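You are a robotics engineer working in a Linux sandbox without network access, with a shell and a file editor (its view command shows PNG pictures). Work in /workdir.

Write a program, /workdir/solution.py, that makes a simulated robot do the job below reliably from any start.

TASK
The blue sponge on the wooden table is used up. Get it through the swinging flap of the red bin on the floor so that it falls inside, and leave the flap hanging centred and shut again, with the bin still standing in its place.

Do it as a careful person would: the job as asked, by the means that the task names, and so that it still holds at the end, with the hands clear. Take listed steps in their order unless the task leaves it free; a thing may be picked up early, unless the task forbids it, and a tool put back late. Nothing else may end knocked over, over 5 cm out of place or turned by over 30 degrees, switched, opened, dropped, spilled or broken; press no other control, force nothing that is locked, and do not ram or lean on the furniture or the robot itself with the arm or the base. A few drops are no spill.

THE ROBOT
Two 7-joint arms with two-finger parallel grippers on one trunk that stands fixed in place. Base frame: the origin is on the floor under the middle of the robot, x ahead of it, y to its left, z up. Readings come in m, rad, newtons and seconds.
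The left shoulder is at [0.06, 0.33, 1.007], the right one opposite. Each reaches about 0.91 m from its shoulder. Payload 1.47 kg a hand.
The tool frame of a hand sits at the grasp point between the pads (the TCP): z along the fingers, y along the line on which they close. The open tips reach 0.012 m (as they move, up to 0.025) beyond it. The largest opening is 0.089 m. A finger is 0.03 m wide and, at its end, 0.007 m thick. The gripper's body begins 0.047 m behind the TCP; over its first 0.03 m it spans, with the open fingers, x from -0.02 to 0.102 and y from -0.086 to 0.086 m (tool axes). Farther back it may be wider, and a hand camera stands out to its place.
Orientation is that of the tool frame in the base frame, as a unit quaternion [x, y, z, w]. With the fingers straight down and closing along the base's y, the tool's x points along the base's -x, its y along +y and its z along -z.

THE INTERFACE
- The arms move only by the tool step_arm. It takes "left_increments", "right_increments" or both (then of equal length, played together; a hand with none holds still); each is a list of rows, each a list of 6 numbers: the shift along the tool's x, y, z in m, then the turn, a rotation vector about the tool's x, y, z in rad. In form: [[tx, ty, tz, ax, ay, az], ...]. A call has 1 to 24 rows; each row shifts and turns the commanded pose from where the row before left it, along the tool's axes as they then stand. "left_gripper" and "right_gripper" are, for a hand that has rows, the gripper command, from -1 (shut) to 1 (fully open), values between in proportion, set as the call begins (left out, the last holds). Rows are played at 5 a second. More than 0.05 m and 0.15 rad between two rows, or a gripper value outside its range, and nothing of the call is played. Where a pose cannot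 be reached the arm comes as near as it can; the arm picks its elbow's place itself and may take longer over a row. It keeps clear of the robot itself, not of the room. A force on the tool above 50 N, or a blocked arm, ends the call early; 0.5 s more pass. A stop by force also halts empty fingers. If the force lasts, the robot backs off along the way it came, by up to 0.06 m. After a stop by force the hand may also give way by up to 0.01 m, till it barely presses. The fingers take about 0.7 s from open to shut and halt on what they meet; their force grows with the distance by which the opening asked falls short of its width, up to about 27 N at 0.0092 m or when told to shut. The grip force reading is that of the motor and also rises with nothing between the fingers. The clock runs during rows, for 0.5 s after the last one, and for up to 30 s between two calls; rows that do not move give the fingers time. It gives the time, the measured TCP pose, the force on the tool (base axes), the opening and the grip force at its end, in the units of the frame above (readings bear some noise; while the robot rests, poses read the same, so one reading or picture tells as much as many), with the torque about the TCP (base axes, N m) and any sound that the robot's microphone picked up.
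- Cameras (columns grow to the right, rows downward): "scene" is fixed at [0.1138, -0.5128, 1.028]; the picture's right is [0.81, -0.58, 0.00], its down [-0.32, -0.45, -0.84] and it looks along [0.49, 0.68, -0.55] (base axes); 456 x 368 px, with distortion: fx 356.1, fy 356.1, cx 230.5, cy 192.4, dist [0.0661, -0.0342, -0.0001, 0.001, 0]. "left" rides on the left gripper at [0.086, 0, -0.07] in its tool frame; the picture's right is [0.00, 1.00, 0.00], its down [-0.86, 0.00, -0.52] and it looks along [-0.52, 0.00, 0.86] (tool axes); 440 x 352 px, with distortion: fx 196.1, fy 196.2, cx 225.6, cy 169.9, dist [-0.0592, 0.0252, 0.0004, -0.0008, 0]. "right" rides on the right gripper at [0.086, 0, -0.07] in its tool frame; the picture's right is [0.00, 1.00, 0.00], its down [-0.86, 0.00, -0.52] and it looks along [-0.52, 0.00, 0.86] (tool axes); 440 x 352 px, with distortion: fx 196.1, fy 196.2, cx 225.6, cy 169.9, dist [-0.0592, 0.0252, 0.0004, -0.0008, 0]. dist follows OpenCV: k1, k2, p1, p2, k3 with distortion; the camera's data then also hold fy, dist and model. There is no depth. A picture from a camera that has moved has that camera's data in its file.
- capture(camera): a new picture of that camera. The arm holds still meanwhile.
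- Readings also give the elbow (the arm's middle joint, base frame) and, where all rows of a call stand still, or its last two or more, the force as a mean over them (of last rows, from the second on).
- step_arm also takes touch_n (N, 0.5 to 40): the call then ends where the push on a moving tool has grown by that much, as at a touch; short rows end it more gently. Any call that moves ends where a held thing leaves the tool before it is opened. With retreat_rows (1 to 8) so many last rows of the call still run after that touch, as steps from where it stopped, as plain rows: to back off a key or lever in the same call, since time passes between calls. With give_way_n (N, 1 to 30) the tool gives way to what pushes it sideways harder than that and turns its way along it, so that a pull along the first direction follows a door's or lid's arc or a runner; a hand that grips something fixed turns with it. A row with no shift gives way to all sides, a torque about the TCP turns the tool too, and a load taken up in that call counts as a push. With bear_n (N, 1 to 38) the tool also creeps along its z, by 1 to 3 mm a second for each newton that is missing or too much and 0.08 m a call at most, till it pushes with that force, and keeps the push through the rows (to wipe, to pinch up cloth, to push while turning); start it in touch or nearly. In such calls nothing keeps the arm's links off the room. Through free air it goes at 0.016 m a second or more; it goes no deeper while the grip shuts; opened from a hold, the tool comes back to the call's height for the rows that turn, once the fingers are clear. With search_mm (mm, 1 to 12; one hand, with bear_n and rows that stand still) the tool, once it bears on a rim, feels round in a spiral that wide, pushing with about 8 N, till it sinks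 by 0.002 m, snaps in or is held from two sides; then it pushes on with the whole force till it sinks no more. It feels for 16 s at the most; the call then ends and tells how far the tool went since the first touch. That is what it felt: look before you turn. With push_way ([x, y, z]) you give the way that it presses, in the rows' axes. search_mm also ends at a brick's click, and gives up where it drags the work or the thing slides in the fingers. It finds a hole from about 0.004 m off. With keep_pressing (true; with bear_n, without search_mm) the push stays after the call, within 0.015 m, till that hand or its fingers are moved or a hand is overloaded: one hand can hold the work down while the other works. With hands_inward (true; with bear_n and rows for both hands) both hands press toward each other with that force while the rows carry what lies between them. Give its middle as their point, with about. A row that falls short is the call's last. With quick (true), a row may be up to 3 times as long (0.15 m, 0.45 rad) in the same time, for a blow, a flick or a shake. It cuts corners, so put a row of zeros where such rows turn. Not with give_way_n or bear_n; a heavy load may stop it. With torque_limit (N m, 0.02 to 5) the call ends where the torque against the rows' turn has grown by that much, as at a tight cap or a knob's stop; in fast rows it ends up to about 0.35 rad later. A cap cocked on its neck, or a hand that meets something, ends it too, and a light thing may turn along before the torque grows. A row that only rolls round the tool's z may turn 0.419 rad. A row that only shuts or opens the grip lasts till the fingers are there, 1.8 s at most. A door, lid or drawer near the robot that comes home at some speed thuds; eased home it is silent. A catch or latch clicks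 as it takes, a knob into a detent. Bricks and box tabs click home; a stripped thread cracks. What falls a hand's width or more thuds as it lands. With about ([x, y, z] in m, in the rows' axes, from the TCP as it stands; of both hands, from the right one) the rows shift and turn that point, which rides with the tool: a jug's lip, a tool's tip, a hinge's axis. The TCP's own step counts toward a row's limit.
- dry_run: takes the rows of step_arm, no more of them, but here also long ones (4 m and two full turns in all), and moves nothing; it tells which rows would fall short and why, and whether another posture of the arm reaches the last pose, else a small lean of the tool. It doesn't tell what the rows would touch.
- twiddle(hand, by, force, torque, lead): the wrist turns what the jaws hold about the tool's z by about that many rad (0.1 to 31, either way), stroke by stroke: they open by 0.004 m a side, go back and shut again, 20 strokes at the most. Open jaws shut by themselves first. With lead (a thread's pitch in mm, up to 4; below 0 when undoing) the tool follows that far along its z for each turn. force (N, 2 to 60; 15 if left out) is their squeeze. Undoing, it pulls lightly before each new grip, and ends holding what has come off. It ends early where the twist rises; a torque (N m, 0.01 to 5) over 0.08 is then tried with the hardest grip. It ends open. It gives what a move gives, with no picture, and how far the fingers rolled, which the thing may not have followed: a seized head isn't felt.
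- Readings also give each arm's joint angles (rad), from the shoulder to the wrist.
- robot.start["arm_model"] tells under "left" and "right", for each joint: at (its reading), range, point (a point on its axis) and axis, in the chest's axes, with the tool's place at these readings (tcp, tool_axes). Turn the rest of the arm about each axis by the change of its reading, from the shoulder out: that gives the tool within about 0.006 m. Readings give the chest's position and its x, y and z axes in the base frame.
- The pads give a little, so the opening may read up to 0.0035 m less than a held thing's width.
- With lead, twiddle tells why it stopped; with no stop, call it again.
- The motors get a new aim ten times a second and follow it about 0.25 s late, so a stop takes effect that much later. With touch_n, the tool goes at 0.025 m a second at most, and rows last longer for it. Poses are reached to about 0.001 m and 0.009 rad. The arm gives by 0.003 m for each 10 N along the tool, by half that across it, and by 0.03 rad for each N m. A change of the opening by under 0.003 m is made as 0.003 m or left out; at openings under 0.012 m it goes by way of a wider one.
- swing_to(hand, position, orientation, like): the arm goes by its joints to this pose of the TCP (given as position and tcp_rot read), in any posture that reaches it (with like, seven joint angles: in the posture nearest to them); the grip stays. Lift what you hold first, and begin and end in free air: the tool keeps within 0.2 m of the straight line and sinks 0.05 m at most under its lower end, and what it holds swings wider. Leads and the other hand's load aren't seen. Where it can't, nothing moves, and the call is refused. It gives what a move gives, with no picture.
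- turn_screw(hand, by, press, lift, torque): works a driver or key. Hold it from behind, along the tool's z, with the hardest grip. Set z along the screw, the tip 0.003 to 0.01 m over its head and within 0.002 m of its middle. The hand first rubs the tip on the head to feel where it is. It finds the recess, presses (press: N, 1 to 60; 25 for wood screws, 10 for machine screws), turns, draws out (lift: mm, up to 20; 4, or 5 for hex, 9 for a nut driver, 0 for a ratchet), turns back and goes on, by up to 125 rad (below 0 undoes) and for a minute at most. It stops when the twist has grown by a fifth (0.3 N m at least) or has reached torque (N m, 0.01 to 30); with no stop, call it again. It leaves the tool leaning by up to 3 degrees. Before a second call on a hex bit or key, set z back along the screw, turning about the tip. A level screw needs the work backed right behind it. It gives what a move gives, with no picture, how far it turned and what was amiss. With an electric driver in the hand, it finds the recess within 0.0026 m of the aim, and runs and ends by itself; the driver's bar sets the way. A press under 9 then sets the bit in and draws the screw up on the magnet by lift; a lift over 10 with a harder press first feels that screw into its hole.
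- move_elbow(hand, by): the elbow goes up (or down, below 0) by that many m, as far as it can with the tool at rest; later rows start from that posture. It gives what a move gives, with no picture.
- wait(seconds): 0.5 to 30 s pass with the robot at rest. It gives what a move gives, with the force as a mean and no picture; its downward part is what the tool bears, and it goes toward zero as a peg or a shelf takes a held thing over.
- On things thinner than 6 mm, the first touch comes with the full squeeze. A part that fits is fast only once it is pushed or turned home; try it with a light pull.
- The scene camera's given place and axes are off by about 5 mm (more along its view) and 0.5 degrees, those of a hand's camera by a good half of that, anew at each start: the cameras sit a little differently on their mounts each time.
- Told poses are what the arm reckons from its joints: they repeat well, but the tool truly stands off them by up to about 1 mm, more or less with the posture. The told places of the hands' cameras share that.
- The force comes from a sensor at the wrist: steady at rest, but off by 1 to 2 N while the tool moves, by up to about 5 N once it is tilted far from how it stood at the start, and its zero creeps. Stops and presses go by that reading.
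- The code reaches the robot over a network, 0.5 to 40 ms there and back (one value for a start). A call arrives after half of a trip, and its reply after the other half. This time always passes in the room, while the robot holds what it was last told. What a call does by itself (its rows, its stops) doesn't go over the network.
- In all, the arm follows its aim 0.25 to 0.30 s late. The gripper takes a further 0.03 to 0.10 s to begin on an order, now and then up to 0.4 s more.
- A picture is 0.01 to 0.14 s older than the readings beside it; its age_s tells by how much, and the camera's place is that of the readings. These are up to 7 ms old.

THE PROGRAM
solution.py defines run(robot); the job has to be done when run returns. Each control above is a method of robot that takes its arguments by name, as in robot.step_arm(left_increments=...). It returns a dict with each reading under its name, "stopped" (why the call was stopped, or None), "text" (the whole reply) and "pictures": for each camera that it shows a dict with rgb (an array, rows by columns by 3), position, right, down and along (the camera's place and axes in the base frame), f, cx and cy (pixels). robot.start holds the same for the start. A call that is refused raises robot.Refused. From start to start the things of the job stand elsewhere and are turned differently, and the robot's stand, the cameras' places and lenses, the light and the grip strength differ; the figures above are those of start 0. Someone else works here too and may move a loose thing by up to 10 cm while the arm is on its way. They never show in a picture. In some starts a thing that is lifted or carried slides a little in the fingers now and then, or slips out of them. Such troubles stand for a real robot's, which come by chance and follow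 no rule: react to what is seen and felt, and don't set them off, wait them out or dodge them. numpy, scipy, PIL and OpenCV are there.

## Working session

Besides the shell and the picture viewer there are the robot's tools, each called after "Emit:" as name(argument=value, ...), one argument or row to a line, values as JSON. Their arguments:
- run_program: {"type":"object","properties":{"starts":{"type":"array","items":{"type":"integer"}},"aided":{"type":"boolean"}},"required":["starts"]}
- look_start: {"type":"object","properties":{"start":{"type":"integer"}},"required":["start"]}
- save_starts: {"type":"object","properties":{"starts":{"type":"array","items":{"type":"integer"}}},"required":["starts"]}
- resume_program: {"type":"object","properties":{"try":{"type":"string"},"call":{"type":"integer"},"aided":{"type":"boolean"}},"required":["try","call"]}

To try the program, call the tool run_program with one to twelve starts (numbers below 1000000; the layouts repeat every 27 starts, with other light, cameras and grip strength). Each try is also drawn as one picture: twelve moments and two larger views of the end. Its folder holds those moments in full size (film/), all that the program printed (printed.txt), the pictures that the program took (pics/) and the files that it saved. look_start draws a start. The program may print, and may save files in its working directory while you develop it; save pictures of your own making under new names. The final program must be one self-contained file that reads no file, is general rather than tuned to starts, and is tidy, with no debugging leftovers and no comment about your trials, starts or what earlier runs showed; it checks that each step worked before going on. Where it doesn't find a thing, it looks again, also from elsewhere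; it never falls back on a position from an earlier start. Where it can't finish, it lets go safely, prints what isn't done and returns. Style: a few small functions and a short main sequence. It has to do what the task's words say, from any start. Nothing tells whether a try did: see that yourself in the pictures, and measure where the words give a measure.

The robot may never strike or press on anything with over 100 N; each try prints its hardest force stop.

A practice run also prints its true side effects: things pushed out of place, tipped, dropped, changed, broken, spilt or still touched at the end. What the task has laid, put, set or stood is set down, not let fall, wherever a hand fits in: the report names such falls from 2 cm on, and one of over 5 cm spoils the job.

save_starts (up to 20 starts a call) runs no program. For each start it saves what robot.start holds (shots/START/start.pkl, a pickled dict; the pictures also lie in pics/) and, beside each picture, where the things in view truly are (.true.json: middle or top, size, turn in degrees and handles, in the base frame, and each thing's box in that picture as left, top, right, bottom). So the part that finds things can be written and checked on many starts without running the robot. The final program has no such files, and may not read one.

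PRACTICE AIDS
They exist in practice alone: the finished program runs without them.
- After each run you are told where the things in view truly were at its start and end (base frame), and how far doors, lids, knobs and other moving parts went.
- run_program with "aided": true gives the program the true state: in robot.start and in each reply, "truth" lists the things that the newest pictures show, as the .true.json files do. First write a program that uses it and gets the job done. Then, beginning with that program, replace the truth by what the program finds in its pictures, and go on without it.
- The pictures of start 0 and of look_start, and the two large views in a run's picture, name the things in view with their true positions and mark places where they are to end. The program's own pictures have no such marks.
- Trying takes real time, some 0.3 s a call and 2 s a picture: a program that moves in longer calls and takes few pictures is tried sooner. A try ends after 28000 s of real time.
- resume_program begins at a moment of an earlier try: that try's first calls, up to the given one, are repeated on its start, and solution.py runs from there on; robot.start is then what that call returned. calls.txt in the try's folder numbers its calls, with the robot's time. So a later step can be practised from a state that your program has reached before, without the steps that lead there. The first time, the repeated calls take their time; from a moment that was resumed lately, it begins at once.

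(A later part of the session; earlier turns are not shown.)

```bash
cd /workdir; cat > dev/ls.py <<'E'
import pickle,json,numpy as np,glob
for s in range(40):
    d=pickle.load(open(f'shots/{s}/start.pkl','rb'))
    T={}
    for cam in ('scene','left','right'):
        t=json.load(open(f'shots/{s}/pics/000_{cam}.true.json'))['things']
        T.update({x['name']:x for x in t})
    print(s,'L',d['left_position'],'R',d['right_position'],'cam',d['pictures']['scene']['position'],d['pictures']['scene']['along'],d['chest position'])
    for k,v in T.items():
        print('    ',{a:b for a,b in v.items() if a not in('box','moves','tilt','now')})
E
python3 dev/ls.py | head -150
```

```text
0 L [0.359, 0.1568, 0.7304] R [0.5454, -0.1784, 0.7324] cam [ 0.1138 -0.5128  1.028 ] [ 0.4867  0.6792 -0.5493] [-0.0001, 0.0, 1.0072]
     {'name': 'sponge', 'centre': [0.6, 0.32, 0.838], 'corners': [[0.569, 0.272, 0.842], [0.631, 0.272, 0.844], [0.631, 0.368, 0.842], [0.569, 0.368, 0.844]], 'top_z': 0.855}
     {'name': 'oily rag bin', 'centre': [0.532, 0.026, 0.249], 'size': [0.32, 0.26, 0.497], 'yaw': 175.0, 'foot_top_z': [0.0, 0.497]}
     {'name': 'drum pump crank', 'centre': [0.629, -0.4, 0.789], 'handles': [[0.564, -0.4, 0.698]], 'axis': [1.0, 0.0, 0.0], 'pivot': [0.614, -0.4, 0.8], 'shut_open': [0.0, 360.0]}
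     {'name': 'oily rag bin flap', 'centre': [0.532, 0.028, 0.456], 'handles': [[0.54, 0.12, 0.451]], 'axis': [-1.0, 0.08, 0.0], 'pivot': [0.532, 0.026, 0.484], 'shut_open': [0.0, -62.0]}
1 L [0.3563, 0.1626, 0.8168] R [0.5025, -0.1962, 0.81] cam [ 0.8929 -0.4549  1.1496] [-0.3949  0.6793 -0.6186] [0.0, -0.0001, 1.0069]
     {'name': 'sponge', 'centre': [0.65, 0.32, 0.838], 'corners': [[0.619, 0.271, 0.842], [0.681, 0.271, 0.844], [0.681, 0.368, 0.842], [0.619, 0.368, 0.844]], 'top_z': 0.855}
     {'name': 'oily rag bin', 'centre': [0.743, 0.068, 0.249], 'size': [0.32, 0.26, 0.497], 'yaw': -93.0, 'foot_top_z': [0.0, 0.497]}
     {'name': 'drum pump crank', 'centre': [0.679, -0.4, 0.789], 'handles': [[0.614, -0.4, 0.698]], 'axis': [1.0, 0.0, 0.0], 'pivot': [0.664, -0.4, 0.8], 'shut_open': [0.0, 360.0]}
2 L [0.3643, 0.1439, 0.7386] R [0.5927, -0.2423, 0.801] cam [ 0.3436 -1.0624  1.678 ] [ 0.206   0.7065 -0.6771] [-0.0001, 0.0, 1.007]
     {'name': 'sponge', 'centre': [0.6, 0.32, 0.838], 'corners': [[0.569, 0.271, 0.842], [0.631, 0.271, 0.844], [0.631, 0.368, 0.842], [0.569, 0.368, 0.844]], 'top_z': 0.855}
     {'name': 'oily rag bin', 'centre': [0.729, -0.013, 0.249], 'size': [0.32, 0.26, 0.497], 'yaw': -63.0, 'foot_top_z': [0.0, 0.497]}
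     {'name': 'drum pump crank', 'centre': [0.629, -0.4, 0.789], 'handles': [[0.564, -0.4, 0.698]], 'axis': [1.0, 0.0, 0.0], 'pivot': [0.614, -0.4, 0.8], 'shut_open': [0.0, 360.0]}
     {'name': 'oily rag bin flap', 'centre': [0.727, -0.014, 0.456], 'handles': [[0.645, -0.057, 0.451]], 'axis': [0.46, -0.89, 0.0], 'pivot': [0.729, -0.013, 0.484], 'shut_open': [0.0, -62.0]}
3 L [0.3753, 0.1124, 0.7245] R [0.5846, -0.2817, 0.7975] cam [ 0.218  -0.6828  1.0588] [ 0.3112  0.7862 -0.5339] [0.0001, 0.0001, 1.0069]
     {'name': 'sponge', 'centre': [0.6, 0.32, 0.838], 'corners': [[0.569, 0.271, 0.842], [0.631, 0.271, 0.844], [0.631, 0.368, 0.842], [0.569, 0.368, 0.844]], 'top_z': 0.855}
     {'name': 'oily rag bin', 'centre': [0.475, -0.012, 0.249], 'size': [0.32, 0.26, 0.497], 'yaw': 9.0, 'foot_top_z': [0.0, 0.497]}
     {'name': 'drum pump crank', 'centre': [0.629, -0.4, 0.789], 'handles': [[0.564, -0.4, 0.698]], 'axis': [1.0, 0.0, 0.0], 'pivot': [0.614, -0.4, 0.8], 'shut_open': [0.0, 360.0]}
     {'name': 'oily rag bin flap', 'centre': [0.475, -0.014, 0.456], 'handles': [[0.49, -0.105, 0.451]], 'axis': [0.99, 0.16, 0.0], 'pivot': [0.475, -0.012, 0.484], 'shut_open': [0.0, -62.0]}
4 L [0.4469, 0.1238, 0.794] R [0.5241, -0.2127, 0.7212] cam [ 0.8708 -0.4088  1.1937] [-0.4857  0.5715 -0.6614] [0.0001, -0.0, 1.0069]
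     {'name': 'sponge', 'centre': [0.6, 0.32, 0.838], 'corners': [[0.569, 0.271, 0.842], [0.631, 0.271, 0.844], [0.631, 0.368, 0.842], [0.569, 0.368, 0.844]], 'top_z': 0.855}
     {'name': 'oily rag bin', 'centre': [0.56, -0.036, 0.249], 'size': [0.32, 0.26, 0.497], 'yaw': 146.0, 'foot_top_z': [0.0, 0.497]}
     {'name': 'drum pump crank', 'centre': [0.629, -0.4, 0.789], 'handles': [[0.564, -0.4, 0.698]], 'axis': [1.0, 0.0, 0.0], 'pivot': [0.614, -0.4, 0.8], 'shut_open': [0.0, 360.0]}
     {'name': 'oily rag bin flap', 'centre': [0.561, -0.034, 0.456], 'handles': [[0.613, 0.042, 0.451]], 'axis': [-0.83, 0.56, 0.0], 'pivot': [0.56, -0.036, 0.484], 'shut_open': [0.0, -62.0]}
5 L [0.365, 0.1419, 0.7729] R [0.5152, -0.3429, 0.7761] cam [ 0.065  -0.5575  1.2056] [ 0.5014  0.5523 -0.666 ] [0.0001, -0.0, 1.007]
     {'name': 'sponge', 'centre': [0.6, 0.32, 0.838], 'corners': [[0.569, 0.272, 0.842], [0.631, 0.272, 0.844], [0.631, 0.368, 0.842], [0.569, 0.368, 0.844]], 'top_z': 0.855}
     {'name': 'oily rag bin', 'centre': [0.442, -0.057, 0.249], 'size': [0.32, 0.26, 0.497], 'yaw': 152.0, 'foot_top_z': [0.0, 0.497]}
     {'name': 'drum pump crank', 'centre': [0.629, -0.4, 0.789], 'handles': [[0.564, -0.4, 0.698]], 'axis': [1.0, 0.0, 0.0], 'pivot': [0.614, -0.4, 0.8], 'shut_open': [0.0, 360.0]}
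     {'name': 'oily rag bin flap', 'centre': [0.443, -0.055, 0.456], 'handles': [[0.487, 0.026, 0.451]], 'axis': [-0.88, 0.47, 0.0], 'pivot': [0.442, -0.057, 0.484], 'shut_open': [0.0, -62.0]}
6 L [0.3586, 0.1553, 0.7727] R [0.4631, -0.1994, 0.7943] cam [ 0.7847 -0.4607  1.1822] [-0.3149  0.6642 -0.678 ] [0.0001, 0.0001, 1.0071]
     {'name': 'sponge', 'centre': [0.6, 0.32, 0.838], 'corners': [[0.569, 0.271, 0.842], [0.631, 0.271, 0.844], [0.631, 0.368, 0.842], [0.569, 0.368, 0.844]], 'top_z': 0.855}
     {'name': 'oily rag bin', 'centre': [0.636, -0.018, 0.249], 'size': [0.32, 0.26, 0.497], 'yaw': -106.0, 'foot_top_z': [0.0, 0.497]}
     {'name': 'drum pump crank', 'centre': [0.629, -0.4, 0.789], 'handles': [[0.564, -0.4, 0.698]], 'axis': [1.0, 0.0, 0.0], 'pivot': [0.614, -0.4, 0.8], 'shut_open': [0.0, 360.0]}
     {'name': 'oily rag bin flap', 'centre': [0.634, -0.018, 0.456], 'handles': [[0.545, 0.008, 0.451]], 'axis': [-0.28, -0.96, 0.0], 'pivot': [0.636, -0.018, 0.484], 'shut_open': [0.0, -62.0]}
7 L [0.3193, 0.2267, 0.7572] R [0.4383, -0.1479, 0.7427] cam [0.0649 0.6201 1.0091] [ 0.6088 -0.596  -0.5236] [0.0, -0.0, 1.0071]
     {'name': 'sponge', 'centre': [0.6, 0.37, 0.838], 'corners': [[0.569, 0.321, 0.842], [0.631, 0.321, 0.844], [0.631, 0.418, 0.842], [0.569, 0.418, 0.844]], 'top_z': 0.855}
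     {'name': 'oily rag bin', 'centre': [0.594, 0.076, 0.249], 'size': [0.32, 0.26, 0.497], 'yaw': 17.0, 'foot_top_z': [0.0, 0.497]}
     {'name': 'drum pump crank', 'centre': [0.629, -0.35, 0.789], 'handles': [[0.564, -0.35, 0.698]], 'axis': [1.0, 0.0, 0.0], 'pivot': [0.614, -0.35, 0.8], 'shut_open': [0.0, 360.0]}
     {'name': 'oily rag bin flap', 'centre': [0.595, 0.074, 0.456], 'handles': [[0.621, -0.015, 0.451]], 'axis': [0.96, 0.29, 0.0], 'pivot': [0.594, 0.076, 0.484], 'shut_open': [0.0, -62.0]}
8 L [0.3642, 0.1426, 0.8019] R [0.5478, -0.2, 0.7612] cam [ 0.9142 -0.4107  1.1757] [-0.4323  0.626  -0.649 ] [0.0, -0.0, 1.0068]
     {'name': 'sponge', 'centre': [0.65, 0.32, 0.838], 'corners': [[0.619, 0.272, 0.842], [0.681, 0.272, 0.844], [0.681, 0.368, 0.842], [0.619, 0.368, 0.844]], 'top_z': 0.855}
     {'name': 'oily rag bin', 'centre': [0.674, -0.011, 0.249], 'size': [0.32, 0.26, 0.497], 'yaw': -171.0, 'foot_top_z': [0.0, 0.497]}
     {'name': 'drum pump crank', 'centre': [0.679, -0.4, 0.789], 'handles': [[0.614, -0.4, 0.698]], 'axis': [1.0, 0.0, 0.0], 'pivot': [0.664, -0.4, 0.8], 'shut_open': [0.0, 360.0]}
     {'name': 'oily rag bin flap', 'centre': [0.674, -0.009, 0.456], 'handles': [[0.659, 0.082, 0.451]], 'axis': [-0.99, -0.16, 0.0], 'pivot': [0.674, -0.011, 0.484], 'shut_open': [0.0, -62.0]}
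9 L [0.3581, 0.1586, 0.712] R [0.4748, -0.1971, 0.7292] cam [ 0.858  -0.4935  1.1749] [-0.3245  0.6862 -0.651 ] [-0.0001, -0.0001, 1.0069]
     {'name': 'sponge', 'centre': [0.6, 0.32, 0.838], 'corners': [[0.569, 0.271, 0.842], [0.631, 0.271, 0.844], [0.631, 0.368, 0.842], [0.569, 0.368, 0.844]], 'top_z': 0.855}
     {'name': 'oily rag bin', 'centre': [0.698, -0.054, 0.249], 'size': [0.32, 0.26, 0.497], 'yaw': -154.0, 'foot_top_z': [0.0, 0.497]}
     {'name': 'drum pump crank', 'centre': [0.629, -0.4, 0.789], 'handles': [[0.564, -0.4, 0.698]], 'axis': [1.0, 0.0, 0.0], 'pivot': [0.614, -0.4, 0.8], 'shut_open': [0.0, 360.0]}
     {'name': 'oily rag bin flap', 'centre': [0.697, -0.052, 0.456], 'handles': [[0.657, 0.031, 0.451]], 'axis': [-0.9, -0.44, 0.0], 'pivot': [0.698, -0.054, 0.484], 'shut_open': [0.0, -62.0]}
10 L [0.3598, 0.154, 0.7982] R [0.4793, -0.2138, 0.7612] cam [ 0.8587 -0.3263  1.2328] [-0.4829  0.5204 -0.7042] [0.0001, -0.0, 1.007]
     {'name': 'sponge', 'centre': [0.6, 0.32, 0.838], 'corners': [[0.569, 0.271, 0.842], [0.631, 0.271, 0.844], [0.631, 0.368, 0.842], [0.569, 0.368, 0.844]], 'top_z': 0.855}
     {'name': 'oily rag bin', 'centre': [0.546, 0.037, 0.249], 'size': [0.32, 0.26, 0.497], 'yaw': 33.0, 'foot_top_z': [0.0, 0.497]}
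     {'name': 'drum pump crank', 'centre': [0.629, -0.4, 0.789], 'handles': [[0.564, -0.4, 0.698]], 'axis': [1.0, 0.0, 0.0], 'pivot': [0.614, -0.4, 0.8], 'shut_open': [0.0, 360.0]}
     {'name': 'oily rag bin flap', 'centre': [0.547, 0.035, 0.456], 'handles': [[0.597, -0.043, 0.451]], 'axis': [0.84, 0.54, 0.0], 'pivot': [0.546, 0.037, 0.484], 'shut_open': [0.0, -62.0]}
11 L [0.36, 0.1528, 0.729] R [0.4498, -0.2382, 0.7815] cam [-0.1812  1.3063  1.3493] [ 0.4476 -0.7574 -0.4753] [-0.0, -0.0, 1.007]
     {'name': 'sponge', 'centre': [0.65, 0.37, 0.838], 'corners': [[0.619, 0.322, 0.842], [0.681, 0.322, 0.844], [0.681, 0.418, 0.842], [0.619, 0.418, 0.844]], 'top_z': 0.855}
     {'name': 'oily rag bin', 'centre': [0.548, -0.003, 0.249], 'size': [0.32, 0.26, 0.497], 'yaw': -151.0, 'foot_top_z': [0.0, 0.497]}
     {'name': 'drum pump crank', 'centre': [0.679, -0.35, 0.789], 'handles': [[0.614, -0.35, 0.698]], 'axis': [1.0, 0.0, 0.0], 'pivot': [0.664, -0.35, 0.8], 'shut_open': [0.0, 360.0]}
     {'name': 'oily rag bin flap', 'centre': [0.547, -0.001, 0.456], 'handles': [[0.503, 0.08, 0.451]], 'axis': [-0.88, -0.48, 0.0], 'pivot': [0.548, -0.003, 0.484], 'shut_open': [0.0, -62.0]}
12 L [0.3487, 0.1778, 0.7168] R [0.4965, -0.125, 0.717] cam [ 0.8412 -0.3362  1.1989] [-0.4722  0.5692 -0.6731] [0.0003, -0.0001, 1.007]
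     {'name': 'sponge', 'centre': [0.65, 0.32, 0.838], 'corners': [[0.619, 0.272, 0.842], [0.681, 0.272, 0.844], [0.681, 0.368, 0.842], [0.619, 0.368, 0.844]], 'top_z': 0.855}
     {'name': 'oily rag bin', 'centre': [0.426, 0.061, 0.249], 'size': [0.32, 0.26, 0.497], 'yaw': 65.0, 'foot_top_z': [0.0, 0.497]}
     {'name': 'oily rag bin flap', 'centre': [0.428, 0.06, 0.456], 'handles': [[0.512, 0.021, 0.451]], 'axis': [0.42, 0.91, 0.0], 'pivot': [0.426, 0.061, 0.484], 'shut_open': [0.0, -62.0]}
13 L [0.3407, 0.1934, 0.7257] R [0.5531, -0.1279, 0.8066] cam [0.1202 0.7119 1.0497] [ 0.4647 -0.7062 -0.5342] [-0.0001, -0.0001, 1.007]
     {'name': 'sponge', 'centre': [0.6, 0.37, 0.838], 'corners': [[0.569, 0.321, 0.842], [0.631, 0.321, 0.844], [0.631, 0.418, 0.842], [0.569, 0.418, 0.844]], 'top_z': 0.855}
     {'name': 'oily rag bin', 'centre': [0.502, 0.096, 0.249], 'size': [0.32, 0.26, 0.497], 'yaw': -11.0, 'foot_top_z': [0.0, 0.497]}
     {'name': 'drum pump crank', 'centre': [0.629, -0.35, 0.789], 'handles': [[0.564, -0.35, 0.698]], 'axis': [1.0, 0.0, 0.0], 'pivot': [0.614, -0.35, 0.8], 'shut_open': [0.0, 360.0]}
     {'name': 'oily rag bin flap', 'centre': [0.502, 0.094, 0.456], 'handles': [[0.485, 0.003, 0.451]], 'axis': [0.98, -0.18, 0.0], 'pivot': [0.502, 0.096, 0.484], 'shut_open': [0.0, -62.0]}
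14 L [0.3711, 0.1242, 0.8111] R [0.5138, -0.3059, 0.7594] cam [0.0793 0.6142 1.0432] [ 0.5417 -0.6519 -0.5306] [0.0, -0.0001, 1.0069]
     {'name': 'sponge', 'centre': [0.65, 0.32, 0.838], 'corners': [[0.619, 0.271, 0.842], [0.681, 0.271, 0.844], [0.681, 0.368, 0.842], [0.619, 0.368, 0.844]], 'top_z': 0.855}
     {'name': 'oily rag bin', 'centre': [0.539, -0.096, 0.249], 'size': [0.32, 0.26, 0.497], 'yaw': 49.0, 'foot_top_z': [0.0, 0.497]}
     {'name': 'drum pump crank', 'centre': [0.679, -0.4, 0.789], 'handles': [[0.614, -0.4, 0.698]], 'axis': [1.0, 0.0, 0.0], 'pivot': [0.664, -0.4, 0.8], 'shut_open': [0.0, 360.0]}
     {'name': 'oily rag bin flap', 'centre': [0.541, -0.098, 0.456], 'handles': [[0.611, -0.158, 0.451]], 'axis': [0.65, 0.76, 0.0], 'pivot': [0.539, -0.096, 0.484], 'shut_open': [0.0, -62.0]}
15 L [0.3397, 0.1941, 0.7401] R [0.5812, -0.2528, 0.8124] cam [0.167  0.6802 1.1049] [ 0.4253 -0.71   -0.5612] [0.0002, 0.0001, 1.0071]
     {'name': 'sponge', 'centre': [0.6, 0.37, 0.838], 'corners': [[0.569, 0.321, 0.842], [0.631, 0.321, 0.844], [0.631, 0.418, 0.842], [0.569, 0.418, 0.844]], 'top_z': 0.855}
     {'name': 'oily rag bin', 'centre': [0.506, 0.037, 0.249], 'size': [0.32, 0.26, 0.497], 'yaw': -116.0, 'foot_top_z': [0.0, 0.497]}
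     {'name': 'drum pump crank', 'centre': [0.629, -0.35, 0.789], 'handles': [[0.564, -0.35, 0.698]], 'axis': [1.0, 0.0, 0.0], 'pivot': [0.614, -0.35, 0.8], 'shut_open': [0.0, 360.0]}
     {'name': 'oily rag bin flap', 'centre': [0.504, 0.038, 0.456], 'handles': [[0.422, 0.079, 0.451]], 'axis': [-0.45, -0.9, 0.0], 'pivot': [0.506, 0.037, 0.484], 'shut_open': [0.0, -62.0]}
16 L [0.3572, 0.1601, 0.7523] R [0.6331, -0.1557, 0.7761] cam [0.1455 0.7216 1.0561] [ 0.3692 -0.7607 -0.5338] [0.0003, -0.0, 1.0071]
     {'name': 'sponge', 'centre': [0.65, 0.27, 0.838], 'corners': [[0.619, 0.221, 0.842], [0.681, 0.221, 0.844], [0.681, 0.318, 0.842], [0.619, 0.318, 0.844]], 'top_z': 0.855}
     {'name': 'oily rag bin', 'centre': [0.426, 0.028, 0.249], 'size': [0.32, 0.26, 0.497], 'yaw': 0.0, 'foot_top_z': [0.0, 0.497]}
     {'name': 'drum pump crank', 'centre': [0.679, -0.45, 0.789], 'handles': [[0.614, -0.45, 0.698]], 'axis': [1.0, 0.0, 0.0], 'pivot': [0.664, -0.45, 0.8], 'shut_open': [0.0, 360.0]}
     {'name': 'oily rag bin flap', 'centre': [0.426, 0.026, 0.456], 'handles': [[0.426, -0.067, 0.451]], 'axis': [1.0, 0.0, 0.0], 'pivot': [0.426, 0.028, 0.484], 'shut_open': [0.0, -62.0]}
17 L [0.3397, 0.1953, 0.7495] R [0.4739, -0.1483, 0.7664] cam [ 0.8017 -0.5007  1.1502] [-0.1939  0.7438 -0.6397] [-0.0001, -0.0001, 1.007]
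     {'name': 'sponge', 'centre': [0.6, 0.32, 0.838], 'corners': [[0.569, 0.271, 0.842], [0.631, 0.271, 0.844], [0.631, 0.368, 0.842], [0.569, 0.368, 0.844]], 'top_z': 0.855}
     {'name': 'oily rag bin', 'centre': [0.787, 0.037, 0.249], 'size': [0.32, 0.26, 0.497], 'yaw': -35.0, 'foot_top_z': [0.0, 0.497]}
     {'name': 'drum pump crank', 'centre': [0.629, -0.4, 0.789], 'handles': [[0.564, -0.4, 0.698]], 'axis': [1.0, 0.0, 0.0], 'pivot': [0.614, -0.4, 0.8], 'shut_open': [0.0, 360.0]}
18 L [0.346, 0.1825, 0.8086] R [0.5151, -0.2412, 0.7589] cam [ 0.6499 -0.5512  1.1603] [-0.0652  0.7759 -0.6275] [0.0001, 0.0001, 1.0071]
     {'name': 'sponge', 'centre': [0.6, 0.37, 0.838], 'corners': [[0.569, 0.322, 0.842], [0.631, 0.322, 0.844], [0.631, 0.418, 0.842], [0.569, 0.418, 0.844]], 'top_z': 0.855}
     {'name': 'oily rag bin', 'centre': [0.62, 0.03, 0.249], 'size': [0.32, 0.26, 0.497], 'yaw': -178.0, 'foot_top_z': [0.0, 0.497]}
     {'name': 'drum pump crank', 'centre': [0.629, -0.35, 0.789], 'handles': [[0.564, -0.35, 0.698]], 'axis': [1.0, 0.0, 0.0], 'pivot': [0.614, -0.35, 0.8], 'shut_open': [0.0, 360.0]}
     {'name': 'oily rag bin flap', 'centre': [0.62, 0.032, 0.456], 'handles': [[0.617, 0.124, 0.451]], 'axis': [-1.0, -0.03, 0.0], 'pivot': [0.62, 0.03, 0.484], 'shut_open': [0.0, -62.0]}
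19 L [0.3542, 0.1663, 0.7417] R [0.5794, -0.2578, 0.8183] cam [ 0.2439 -0.5537  1.0384] [ 0.4758  0.6978 -0.5355] [-0.0001, -0.0001, 1.007]
     {'name': 'sponge', 'centre': [0.6, 0.32, 0.838], 'corners': [[0.569, 0.271, 0.842], [0.631, 0.271, 0.844], [0.631, 0.368, 0.842], [0.569, 0.368, 0.844]], 'top_z': 0.855}
     {'name': 'oily rag bin', 'centre': [0.735, 0.043, 0.249], 'size': [0.32, 0.26, 0.497], 'yaw': -154.0, 'foot_top_z': [0.0, 0.497]}
     {'name': 'drum pump crank', 'centre': [0.629, -0.4, 0.789], 'handles': [[0.564, -0.4, 0.698]], 'axis': [1.0, 0.0, 0.0], 'pivot': [0.614, -0.4, 0.8], 'shut_open': [0.0, 360.0]}
20 L [0.579, 0.2874, 0.7939] R [0.5405, -0.2556, 0.805] cam [0.4127 1.0325 1.2742] [ 0.1247 -0.8206 -0.5577] [-0.0001, 0.0001, 1.007]
     {'name': 'sponge', 'centre': [0.933, 0.014, 0.838], 'corners': [[0.877, 0.002, 0.842], [0.921, -0.042, 0.844], [0.99, 0.026, 0.842], [0.946, 0.07, 0.844]], 'top_z': 0.855}
     {'name': 'oily rag bin', 'centre': [0.467, 0.006, 0.249], 'size': [0.32, 0.26, 0.497], 'yaw': -153.0, 'foot_top_z': [0.0, 0.497]}
     {'name': 'drum pump crank', 'centre': [0.445, -0.516, 0.789], 'handles': [[0.399, -0.47, 0.698]], 'axis': [0.71, -0.71, 0.0], 'pivot': [0.434, -0.505, 0.8], 'shut_open': [0.0, 360.0]}
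     {'name': 'oily rag bin flap', 'centre': [0.466, 0.008, 0.456], 'handles': [[0.424, 0.09, 0.451]], 'axis': [-0.89, -0.46, 0.0], 'pivot': [0.467, 0.006, 0.484], 'shut_open': [0.0, -62.0]}
21 L [0.3131, 0.2352, 0.7746] R [0.5847, -0.1231, 0.8037] cam [0.3273 0.7502 1.1823] [ 0.1303 -0.7592 -0.6377] [-0.0001, 0.0, 1.0069]
     {'name': 'sponge', 'centre': [0.6, 0.37, 0.838], 'corners': [[0.569, 0.321, 0.842], [0.631, 0.321, 0.844], [0.631, 0.418, 0.842], [0.569, 0.418, 0.844]], 'top_z': 0.855}
     {'name': 'oily rag bin', 'centre': [0.38, 0.057, 0.249], 'size': [0.32, 0.26, 0.497], 'yaw': 87.0, 'foot_top_z': [0.0, 0.497]}
     {'name': 'drum pump crank', 'centre': [0.629, -0.35, 0.789], 'handles': [[0.564, -0.35, 0.698]], 'axis': [1.0, 0.0, 0.0], 'pivot': [0.614, -0.35, 0.8], 'shut_open': [0.0, 360.0]}
     {'name': 'oily rag bin flap', 'centre': [0.382, 0.057, 0.456], 'handles': [[0.474, 0.052, 0.451]], 'axis': [0.05, 1.0, 0.0], 'pivot': [0.38, 0.057, 0.484], 'shut_open': [0.0, -62.0]}
22 L [0.484, 0.1657, 0.747] R [0.4963, -0.193, 0.7666] cam [ 1.0951 -0.3478  1.1655] [-0.6365  0.4885 -0.5968] [-0.0, -0.0001, 1.007]
     {'name': 'sponge', 'centre': [0.481, 0.58, 0.838], 'corners': [[0.493, 0.524, 0.842], [0.537, 0.568, 0.844], [0.468, 0.636, 0.842], [0.424, 0.592, 0.844]], 'top_z': 0.855}
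     {'name': 'oily rag bin', 'centre': [0.584, 0.003, 0.249], 'size': [0.32, 0.26, 0.497], 'yaw': -67.0, 'foot_top_z': [0.0, 0.497]}
     {'name': 'oily rag bin flap', 'centre': [0.582, 0.002, 0.456], 'handles': [[0.497, -0.035, 0.451]], 'axis': [0.4, -0.92, 0.0], 'pivot': [0.584, 0.003, 0.484], 'shut_open': [0.0, -62.0]}
23 L [0.4546, 0.0866, 0.7266] R [0.4704, -0.3644, 0.7585] cam [ 0.1372 -0.6425  1.1778] [ 0.3925  0.6741 -0.6257] [0.0001, -0.0, 1.0069]
     {'name': 'sponge', 'centre': [0.65, 0.32, 0.838], 'corners': [[0.619, 0.272, 0.842], [0.681, 0.272, 0.844], [0.681, 0.368, 0.842], [0.619, 0.368, 0.844]], 'top_z': 0.855}
     {'name': 'oily rag bin', 'centre': [0.494, -0.129, 0.249], 'size': [0.32, 0.26, 0.497], 'yaw': -4.0, 'foot_top_z': [0.0, 0.497]}
     {'name': 'drum pump crank', 'centre': [0.679, -0.4, 0.789], 'handles': [[0.614, -0.4, 0.698]], 'axis': [1.0, 0.0, 0.0], 'pivot': [0.664, -0.4, 0.8], 'shut_open': [0.0, 360.0]}
     {'name': 'oily rag bin flap', 'centre': [0.494, -0.131, 0.456], 'handles': [[0.488, -0.223, 0.451]], 'axis': [1.0, -0.06, 0.0], 'pivot': [0.494, -0.129, 0.484], 'shut_open': [0.0, -62.0]}
24 L [0.3363, 0.3178, 0.8135] R [0.5276, -0.0141, 0.7339] cam [ 0.5576 -0.6202  1.4127] [ 5.000e-04  8.021e-01 -5.972e-01] [-0.0002, -0.0001, 1.0069]
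     {'name': 'sponge', 'centre': [0.4, 0.52, 0.838], 'corners': [[0.369, 0.471, 0.842], [0.431, 0.471, 0.844], [0.431, 0.568, 0.842], [0.369, 0.568, 0.844]], 'top_z': 0.855}
     {'name': 'oily rag bin', 'centre': [0.601, 0.236, 0.249], 'size': [0.32, 0.26, 0.497], 'yaw': 48.0, 'foot_top_z': [0.0, 0.497]}
     {'name': 'drum pump crank', 'centre': [0.429, -0.2, 0.789], 'handles': [[0.364, -0.2, 0.698]], 'axis': [1.0, 0.0, 0.0], 'pivot': [0.414, -0.2, 0.8], 'shut_open': [0.0, 360.0]}
     {'name': 'polishing compound', 'centre': [0.705, 0.52, 0.834], 'size': [0.11, 0.035, 0.028], 'yaw': -90.0, 'foot_top_z': [0.82, 0.848]}
     {'name': 'oily rag bin flap', 'centre': [0.603, 0.234, 0.456], 'handles': [[0.671, 0.173, 0.451]], 'axis': [0.67, 0.74, 0.0], 'pivot': [0.601, 0.236, 0.484], 'shut_open': [0.0, -62.0]}
     {'name': 'blunt centre punch', 'centre': [0.425, 0.75, 0.826], 'size': [0.1, 0.012, 0.011], 'yaw': -88.0, 'foot_top_z': [0.82, 0.831]}
25 L [0.4514, 0.1996, 0.7333] R [0.4749, -0.2347, 0.7102] cam [ 1.2646 -0.6123  1.0211] [-0.621   0.6568 -0.4277] [0.0, -0.0001, 1.0071]
     {'name': 'sponge', 'centre': [0.764, 0.509, 0.838], 'corners': [[0.776, 0.453, 0.842], [0.82, 0.497, 0.844], [0.751, 0.565, 0.842], [0.707, 0.521, 0.844]], 'top_z': 0.855}
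     {'name': 'oily rag bin', 'centre': [0.762, 0.001, 0.249], 'size': [0.32, 0.26, 0.497], 'yaw': 7.0, 'foot_top_z': [0.0, 0.497]}
     {'name': 'oily rag bin flap', 'centre': [0.762, -0.002, 0.456], 'handles': [[0.772, -0.093, 0.451]], 'axis': [0.99, 0.11, 0.0], 'pivot': [0.762, 0.001, 0.484], 'shut_open': [0.0, -62.0]}
26 L [0.3566, 0.1638, 0.8145] R [0.5585, -0.1378, 0.7431] cam [ 0.7507 -0.4985  1.1578] [-0.1633  0.7448 -0.647 ] [-0.0, 0.0002, 1.007]
     {'name': 'sponge', 'centre': [0.6, 0.32, 0.838], 'corners': [[0.569, 0.272, 0.842], [0.631, 0.272, 0.844], [0.631, 0.368, 0.842], [0.569, 0.368, 0.844]], 'top_z': 0.855}
     {'name': 'oily rag bin', 'centre': [0.754, 0.055, 0.249], 'size': [0.32, 0.26, 0.497], 'yaw': -61.0, 'foot_top_z': [0.0, 0.497]}
     {'name': 'drum pump crank', 'centre': [0.629, -0.4, 0.789], 'handles': [[0.564, -0.4, 0.698]], 'axis': [1.0, 0.0, 0.0], 'pivot': [0.614, -0.4, 0.8], 'shut_open': [0.0, 360.0]}
     {'name': 'oily rag bin flap', 'centre': [0.752, 0.054, 0.456], 'handles': [[0.671, 0.01, 0.451]], 'axis': [0.48, -0.88, 0.0], 'pivot': [0.754, 0.055, 0.484], 'shut_open': [0.0, -62.0]}
27 L [0.3538, 0.1681, 0.8006] R [0.604, -0.2128, 0.7784] cam [ 0.3369 -0.638   1.0311] [ 0.1977  0.8287 -0.5235] [0.0001, 0.0002, 1.007]
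     {'name': 'sponge', 'centre': [0.6, 0.32, 0.838], 'corners': [[0.569, 0.271, 0.842], [0.631, 0.271, 0.844], [0.631, 0.368, 0.842], [0.569, 0.368, 0.844]], 'top_z': 0.855}
     {'name': 'oily rag bin', 'centre': [0.532, 0.026, 0.249], 'size': [0.32, 0.26, 0.497], 'yaw': 175.0, 'foot_top_z': [0.0, 0.497]}
     {'name': 'drum pump crank', 'centre': [0.629, -0.4, 0.789], 'handles': [[0.564, -0.4, 0.698]], 'axis': [1.0, 0.0, 0.0], 'pivot': [0.614, -0.4, 0.8], 'shut_open': [0.0, 360.0]}
     {'name': 'oily rag bin flap', 'centre': [0.532, 0.028, 0.456], 'handles': [[0.54, 0.12, 0.451]], 'axis': [-1.0, 0.08, 0.0], 'pivot': [0.532, 0.026, 0.484], 'shut_open': [0.0, -62.0]}
28 L [0.358, 0.1592, 0.7565] R [0.5534, -0.1611, 0.7173] cam [ 0.676  -0.4129  1.2113] [-0.0971  0.6841 -0.7229] [0.0, 0.0001, 1.0071]
     {'name': 'sponge', 'centre': [0.65, 0.32, 0.838], 'corners': [[0.619, 0.271, 0.842], [0.681, 0.271, 0.844], [0.681, 0.368, 0.842], [0.619, 0.368, 0.844]], 'top_z': 0.855}
     {'name': 'oily rag bin', 'centre': [0.743, 0.068, 0.249], 'size': [0.32, 0.26, 0.497], 'yaw': -93.0, 'foot_top_z': [0.0, 0.497]}
     {'name': 'oily rag bin flap', 'centre': [0.741, 0.068, 0.456], 'handles': [[0.649, 0.073, 0.451]], 'axis': [-0.05, -1.0, 0.0], 'pivot': [0.743, 0.068, 0.484], 'shut_open': [0.0, -62.0]}
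29 L [0.3669, 0.1362, 0.7126] R [0.4939, -0.2437, 0.7603] cam [ 0.8203 -0.5273  1.1665] [-0.2706  0.7229 -0.6358] [-0.0003, -0.0, 1.0071]
     {'name': 'sponge', 'centre': [0.6, 0.32, 0.838], 'corners': [[0.569, 0.272, 0.842], [0.631, 0.272, 0.844], [0.631, 0.368, 0.842], [0.569, 0.368, 0.844]], 'top_z': 0.855}
     {'name': 'oily rag bin', 'centre': [0.729, -0.013, 0.249], 'size': [0.32, 0.26, 0.497], 'yaw': -63.0, 'foot_top_z': [0.0, 0.497]}
     {'name': 'drum pump crank', 'centre': [0.629, -0.4, 0.789], 'handles': [[0.564, -0.4, 0.698]], 'axis': [1.0, 0.0, 0.0], 'pivot': [0.614, -0.4, 0.8], 'shut_open': [0.0, 360.0]}
     {'name': 'oily rag bin flap', 'centre': [0.727, -0.014, 0.456], 'handles': [[0.645, -0.056, 0.451]], 'axis': [0.46, -0.89, 0.0], 'pivot': [0.729, -0.013, 0.484], 'shut_open': [0.0, -62.0]}
30 L [0.3665, 0.1379, 0.7795] R [0.4298, -0.2404, 0.7144] cam [ 0.639  -0.6136  1.1081] [-0.2349  0.7875 -0.5698] [0.0001, 0.0001, 1.0071]
     {'name': 'sponge', 'centre': [0.6, 0.32, 0.838], 'corners': [[0.569, 0.271, 0.842], [0.631, 0.271, 0.844], [0.631, 0.368, 0.842], [0.569, 0.368, 0.844]], 'top_z': 0.855}
     {'name': 'oily rag bin', 'centre': [0.475, -0.012, 0.249], 'size': [0.32, 0.26, 0.497], 'yaw': 9.0, 'foot_top_z': [0.0, 0.497]}
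     {'name': 'drum pump crank', 'centre': [0.629, -0.4, 0.789], 'handles': [[0.564, -0.4, 0.698]], 'axis': [1.0, 0.0, 0.0], 'pivot': [0.614, -0.4, 0.8], 'shut_open': [0.0, 360.0]}
     {'name': 'oily rag bin flap', 'centre': [0.475, -0.014, 0.456], 'handles': [[0.49, -0.105, 0.451]], 'axis': [0.99, 0.16, 0.0], 'pivot': [0.475, -0.012, 0.484], 'shut_open': [0.0, -62.0]}
```

```bash
cd /workdir; cat > dev/mont.py <<'E'
import pickle,numpy as np,cv2,sys
def mont(ims,cols,path,scale=1):
    h=max(i.shape[0] for i in ims); w=max(i.shape[1] for i in ims)
    rows=(len(ims)+cols-1)//cols
    M=np.zeros((rows*h,cols*w,3),np.uint8)
    for k,i in enumerate(ims):
        M[k//cols*h:k//cols*h+i.shape[0],k%cols*w:k%cols*w+i.shape[1]]=i
    if scale!=1: M=cv2.resize(M,None,fx=scale,fy=scale,interpolation=cv2.INTER_AREA if scale<1 else cv2.INTER_CUBIC)
    cv2.imwrite(path,M[:,:,::-1])
if __name__=='__main__':
  for g in range(3):
    ims=[]
    for s in range(g*9,g*9+9):
        d=pickle.load(open(f'shots/{s}/start.pkl','rb'))
        i=d['pictures']['scene']['rgb'].copy(); cv2.putText(i,str(s),(5,20),0,0.7,(255,255,0),2); ims.append(i)
    mont(ims,3,f'dev/scene{g}.png')
E
python3 dev/mont.py
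```

```text
(no output)
```

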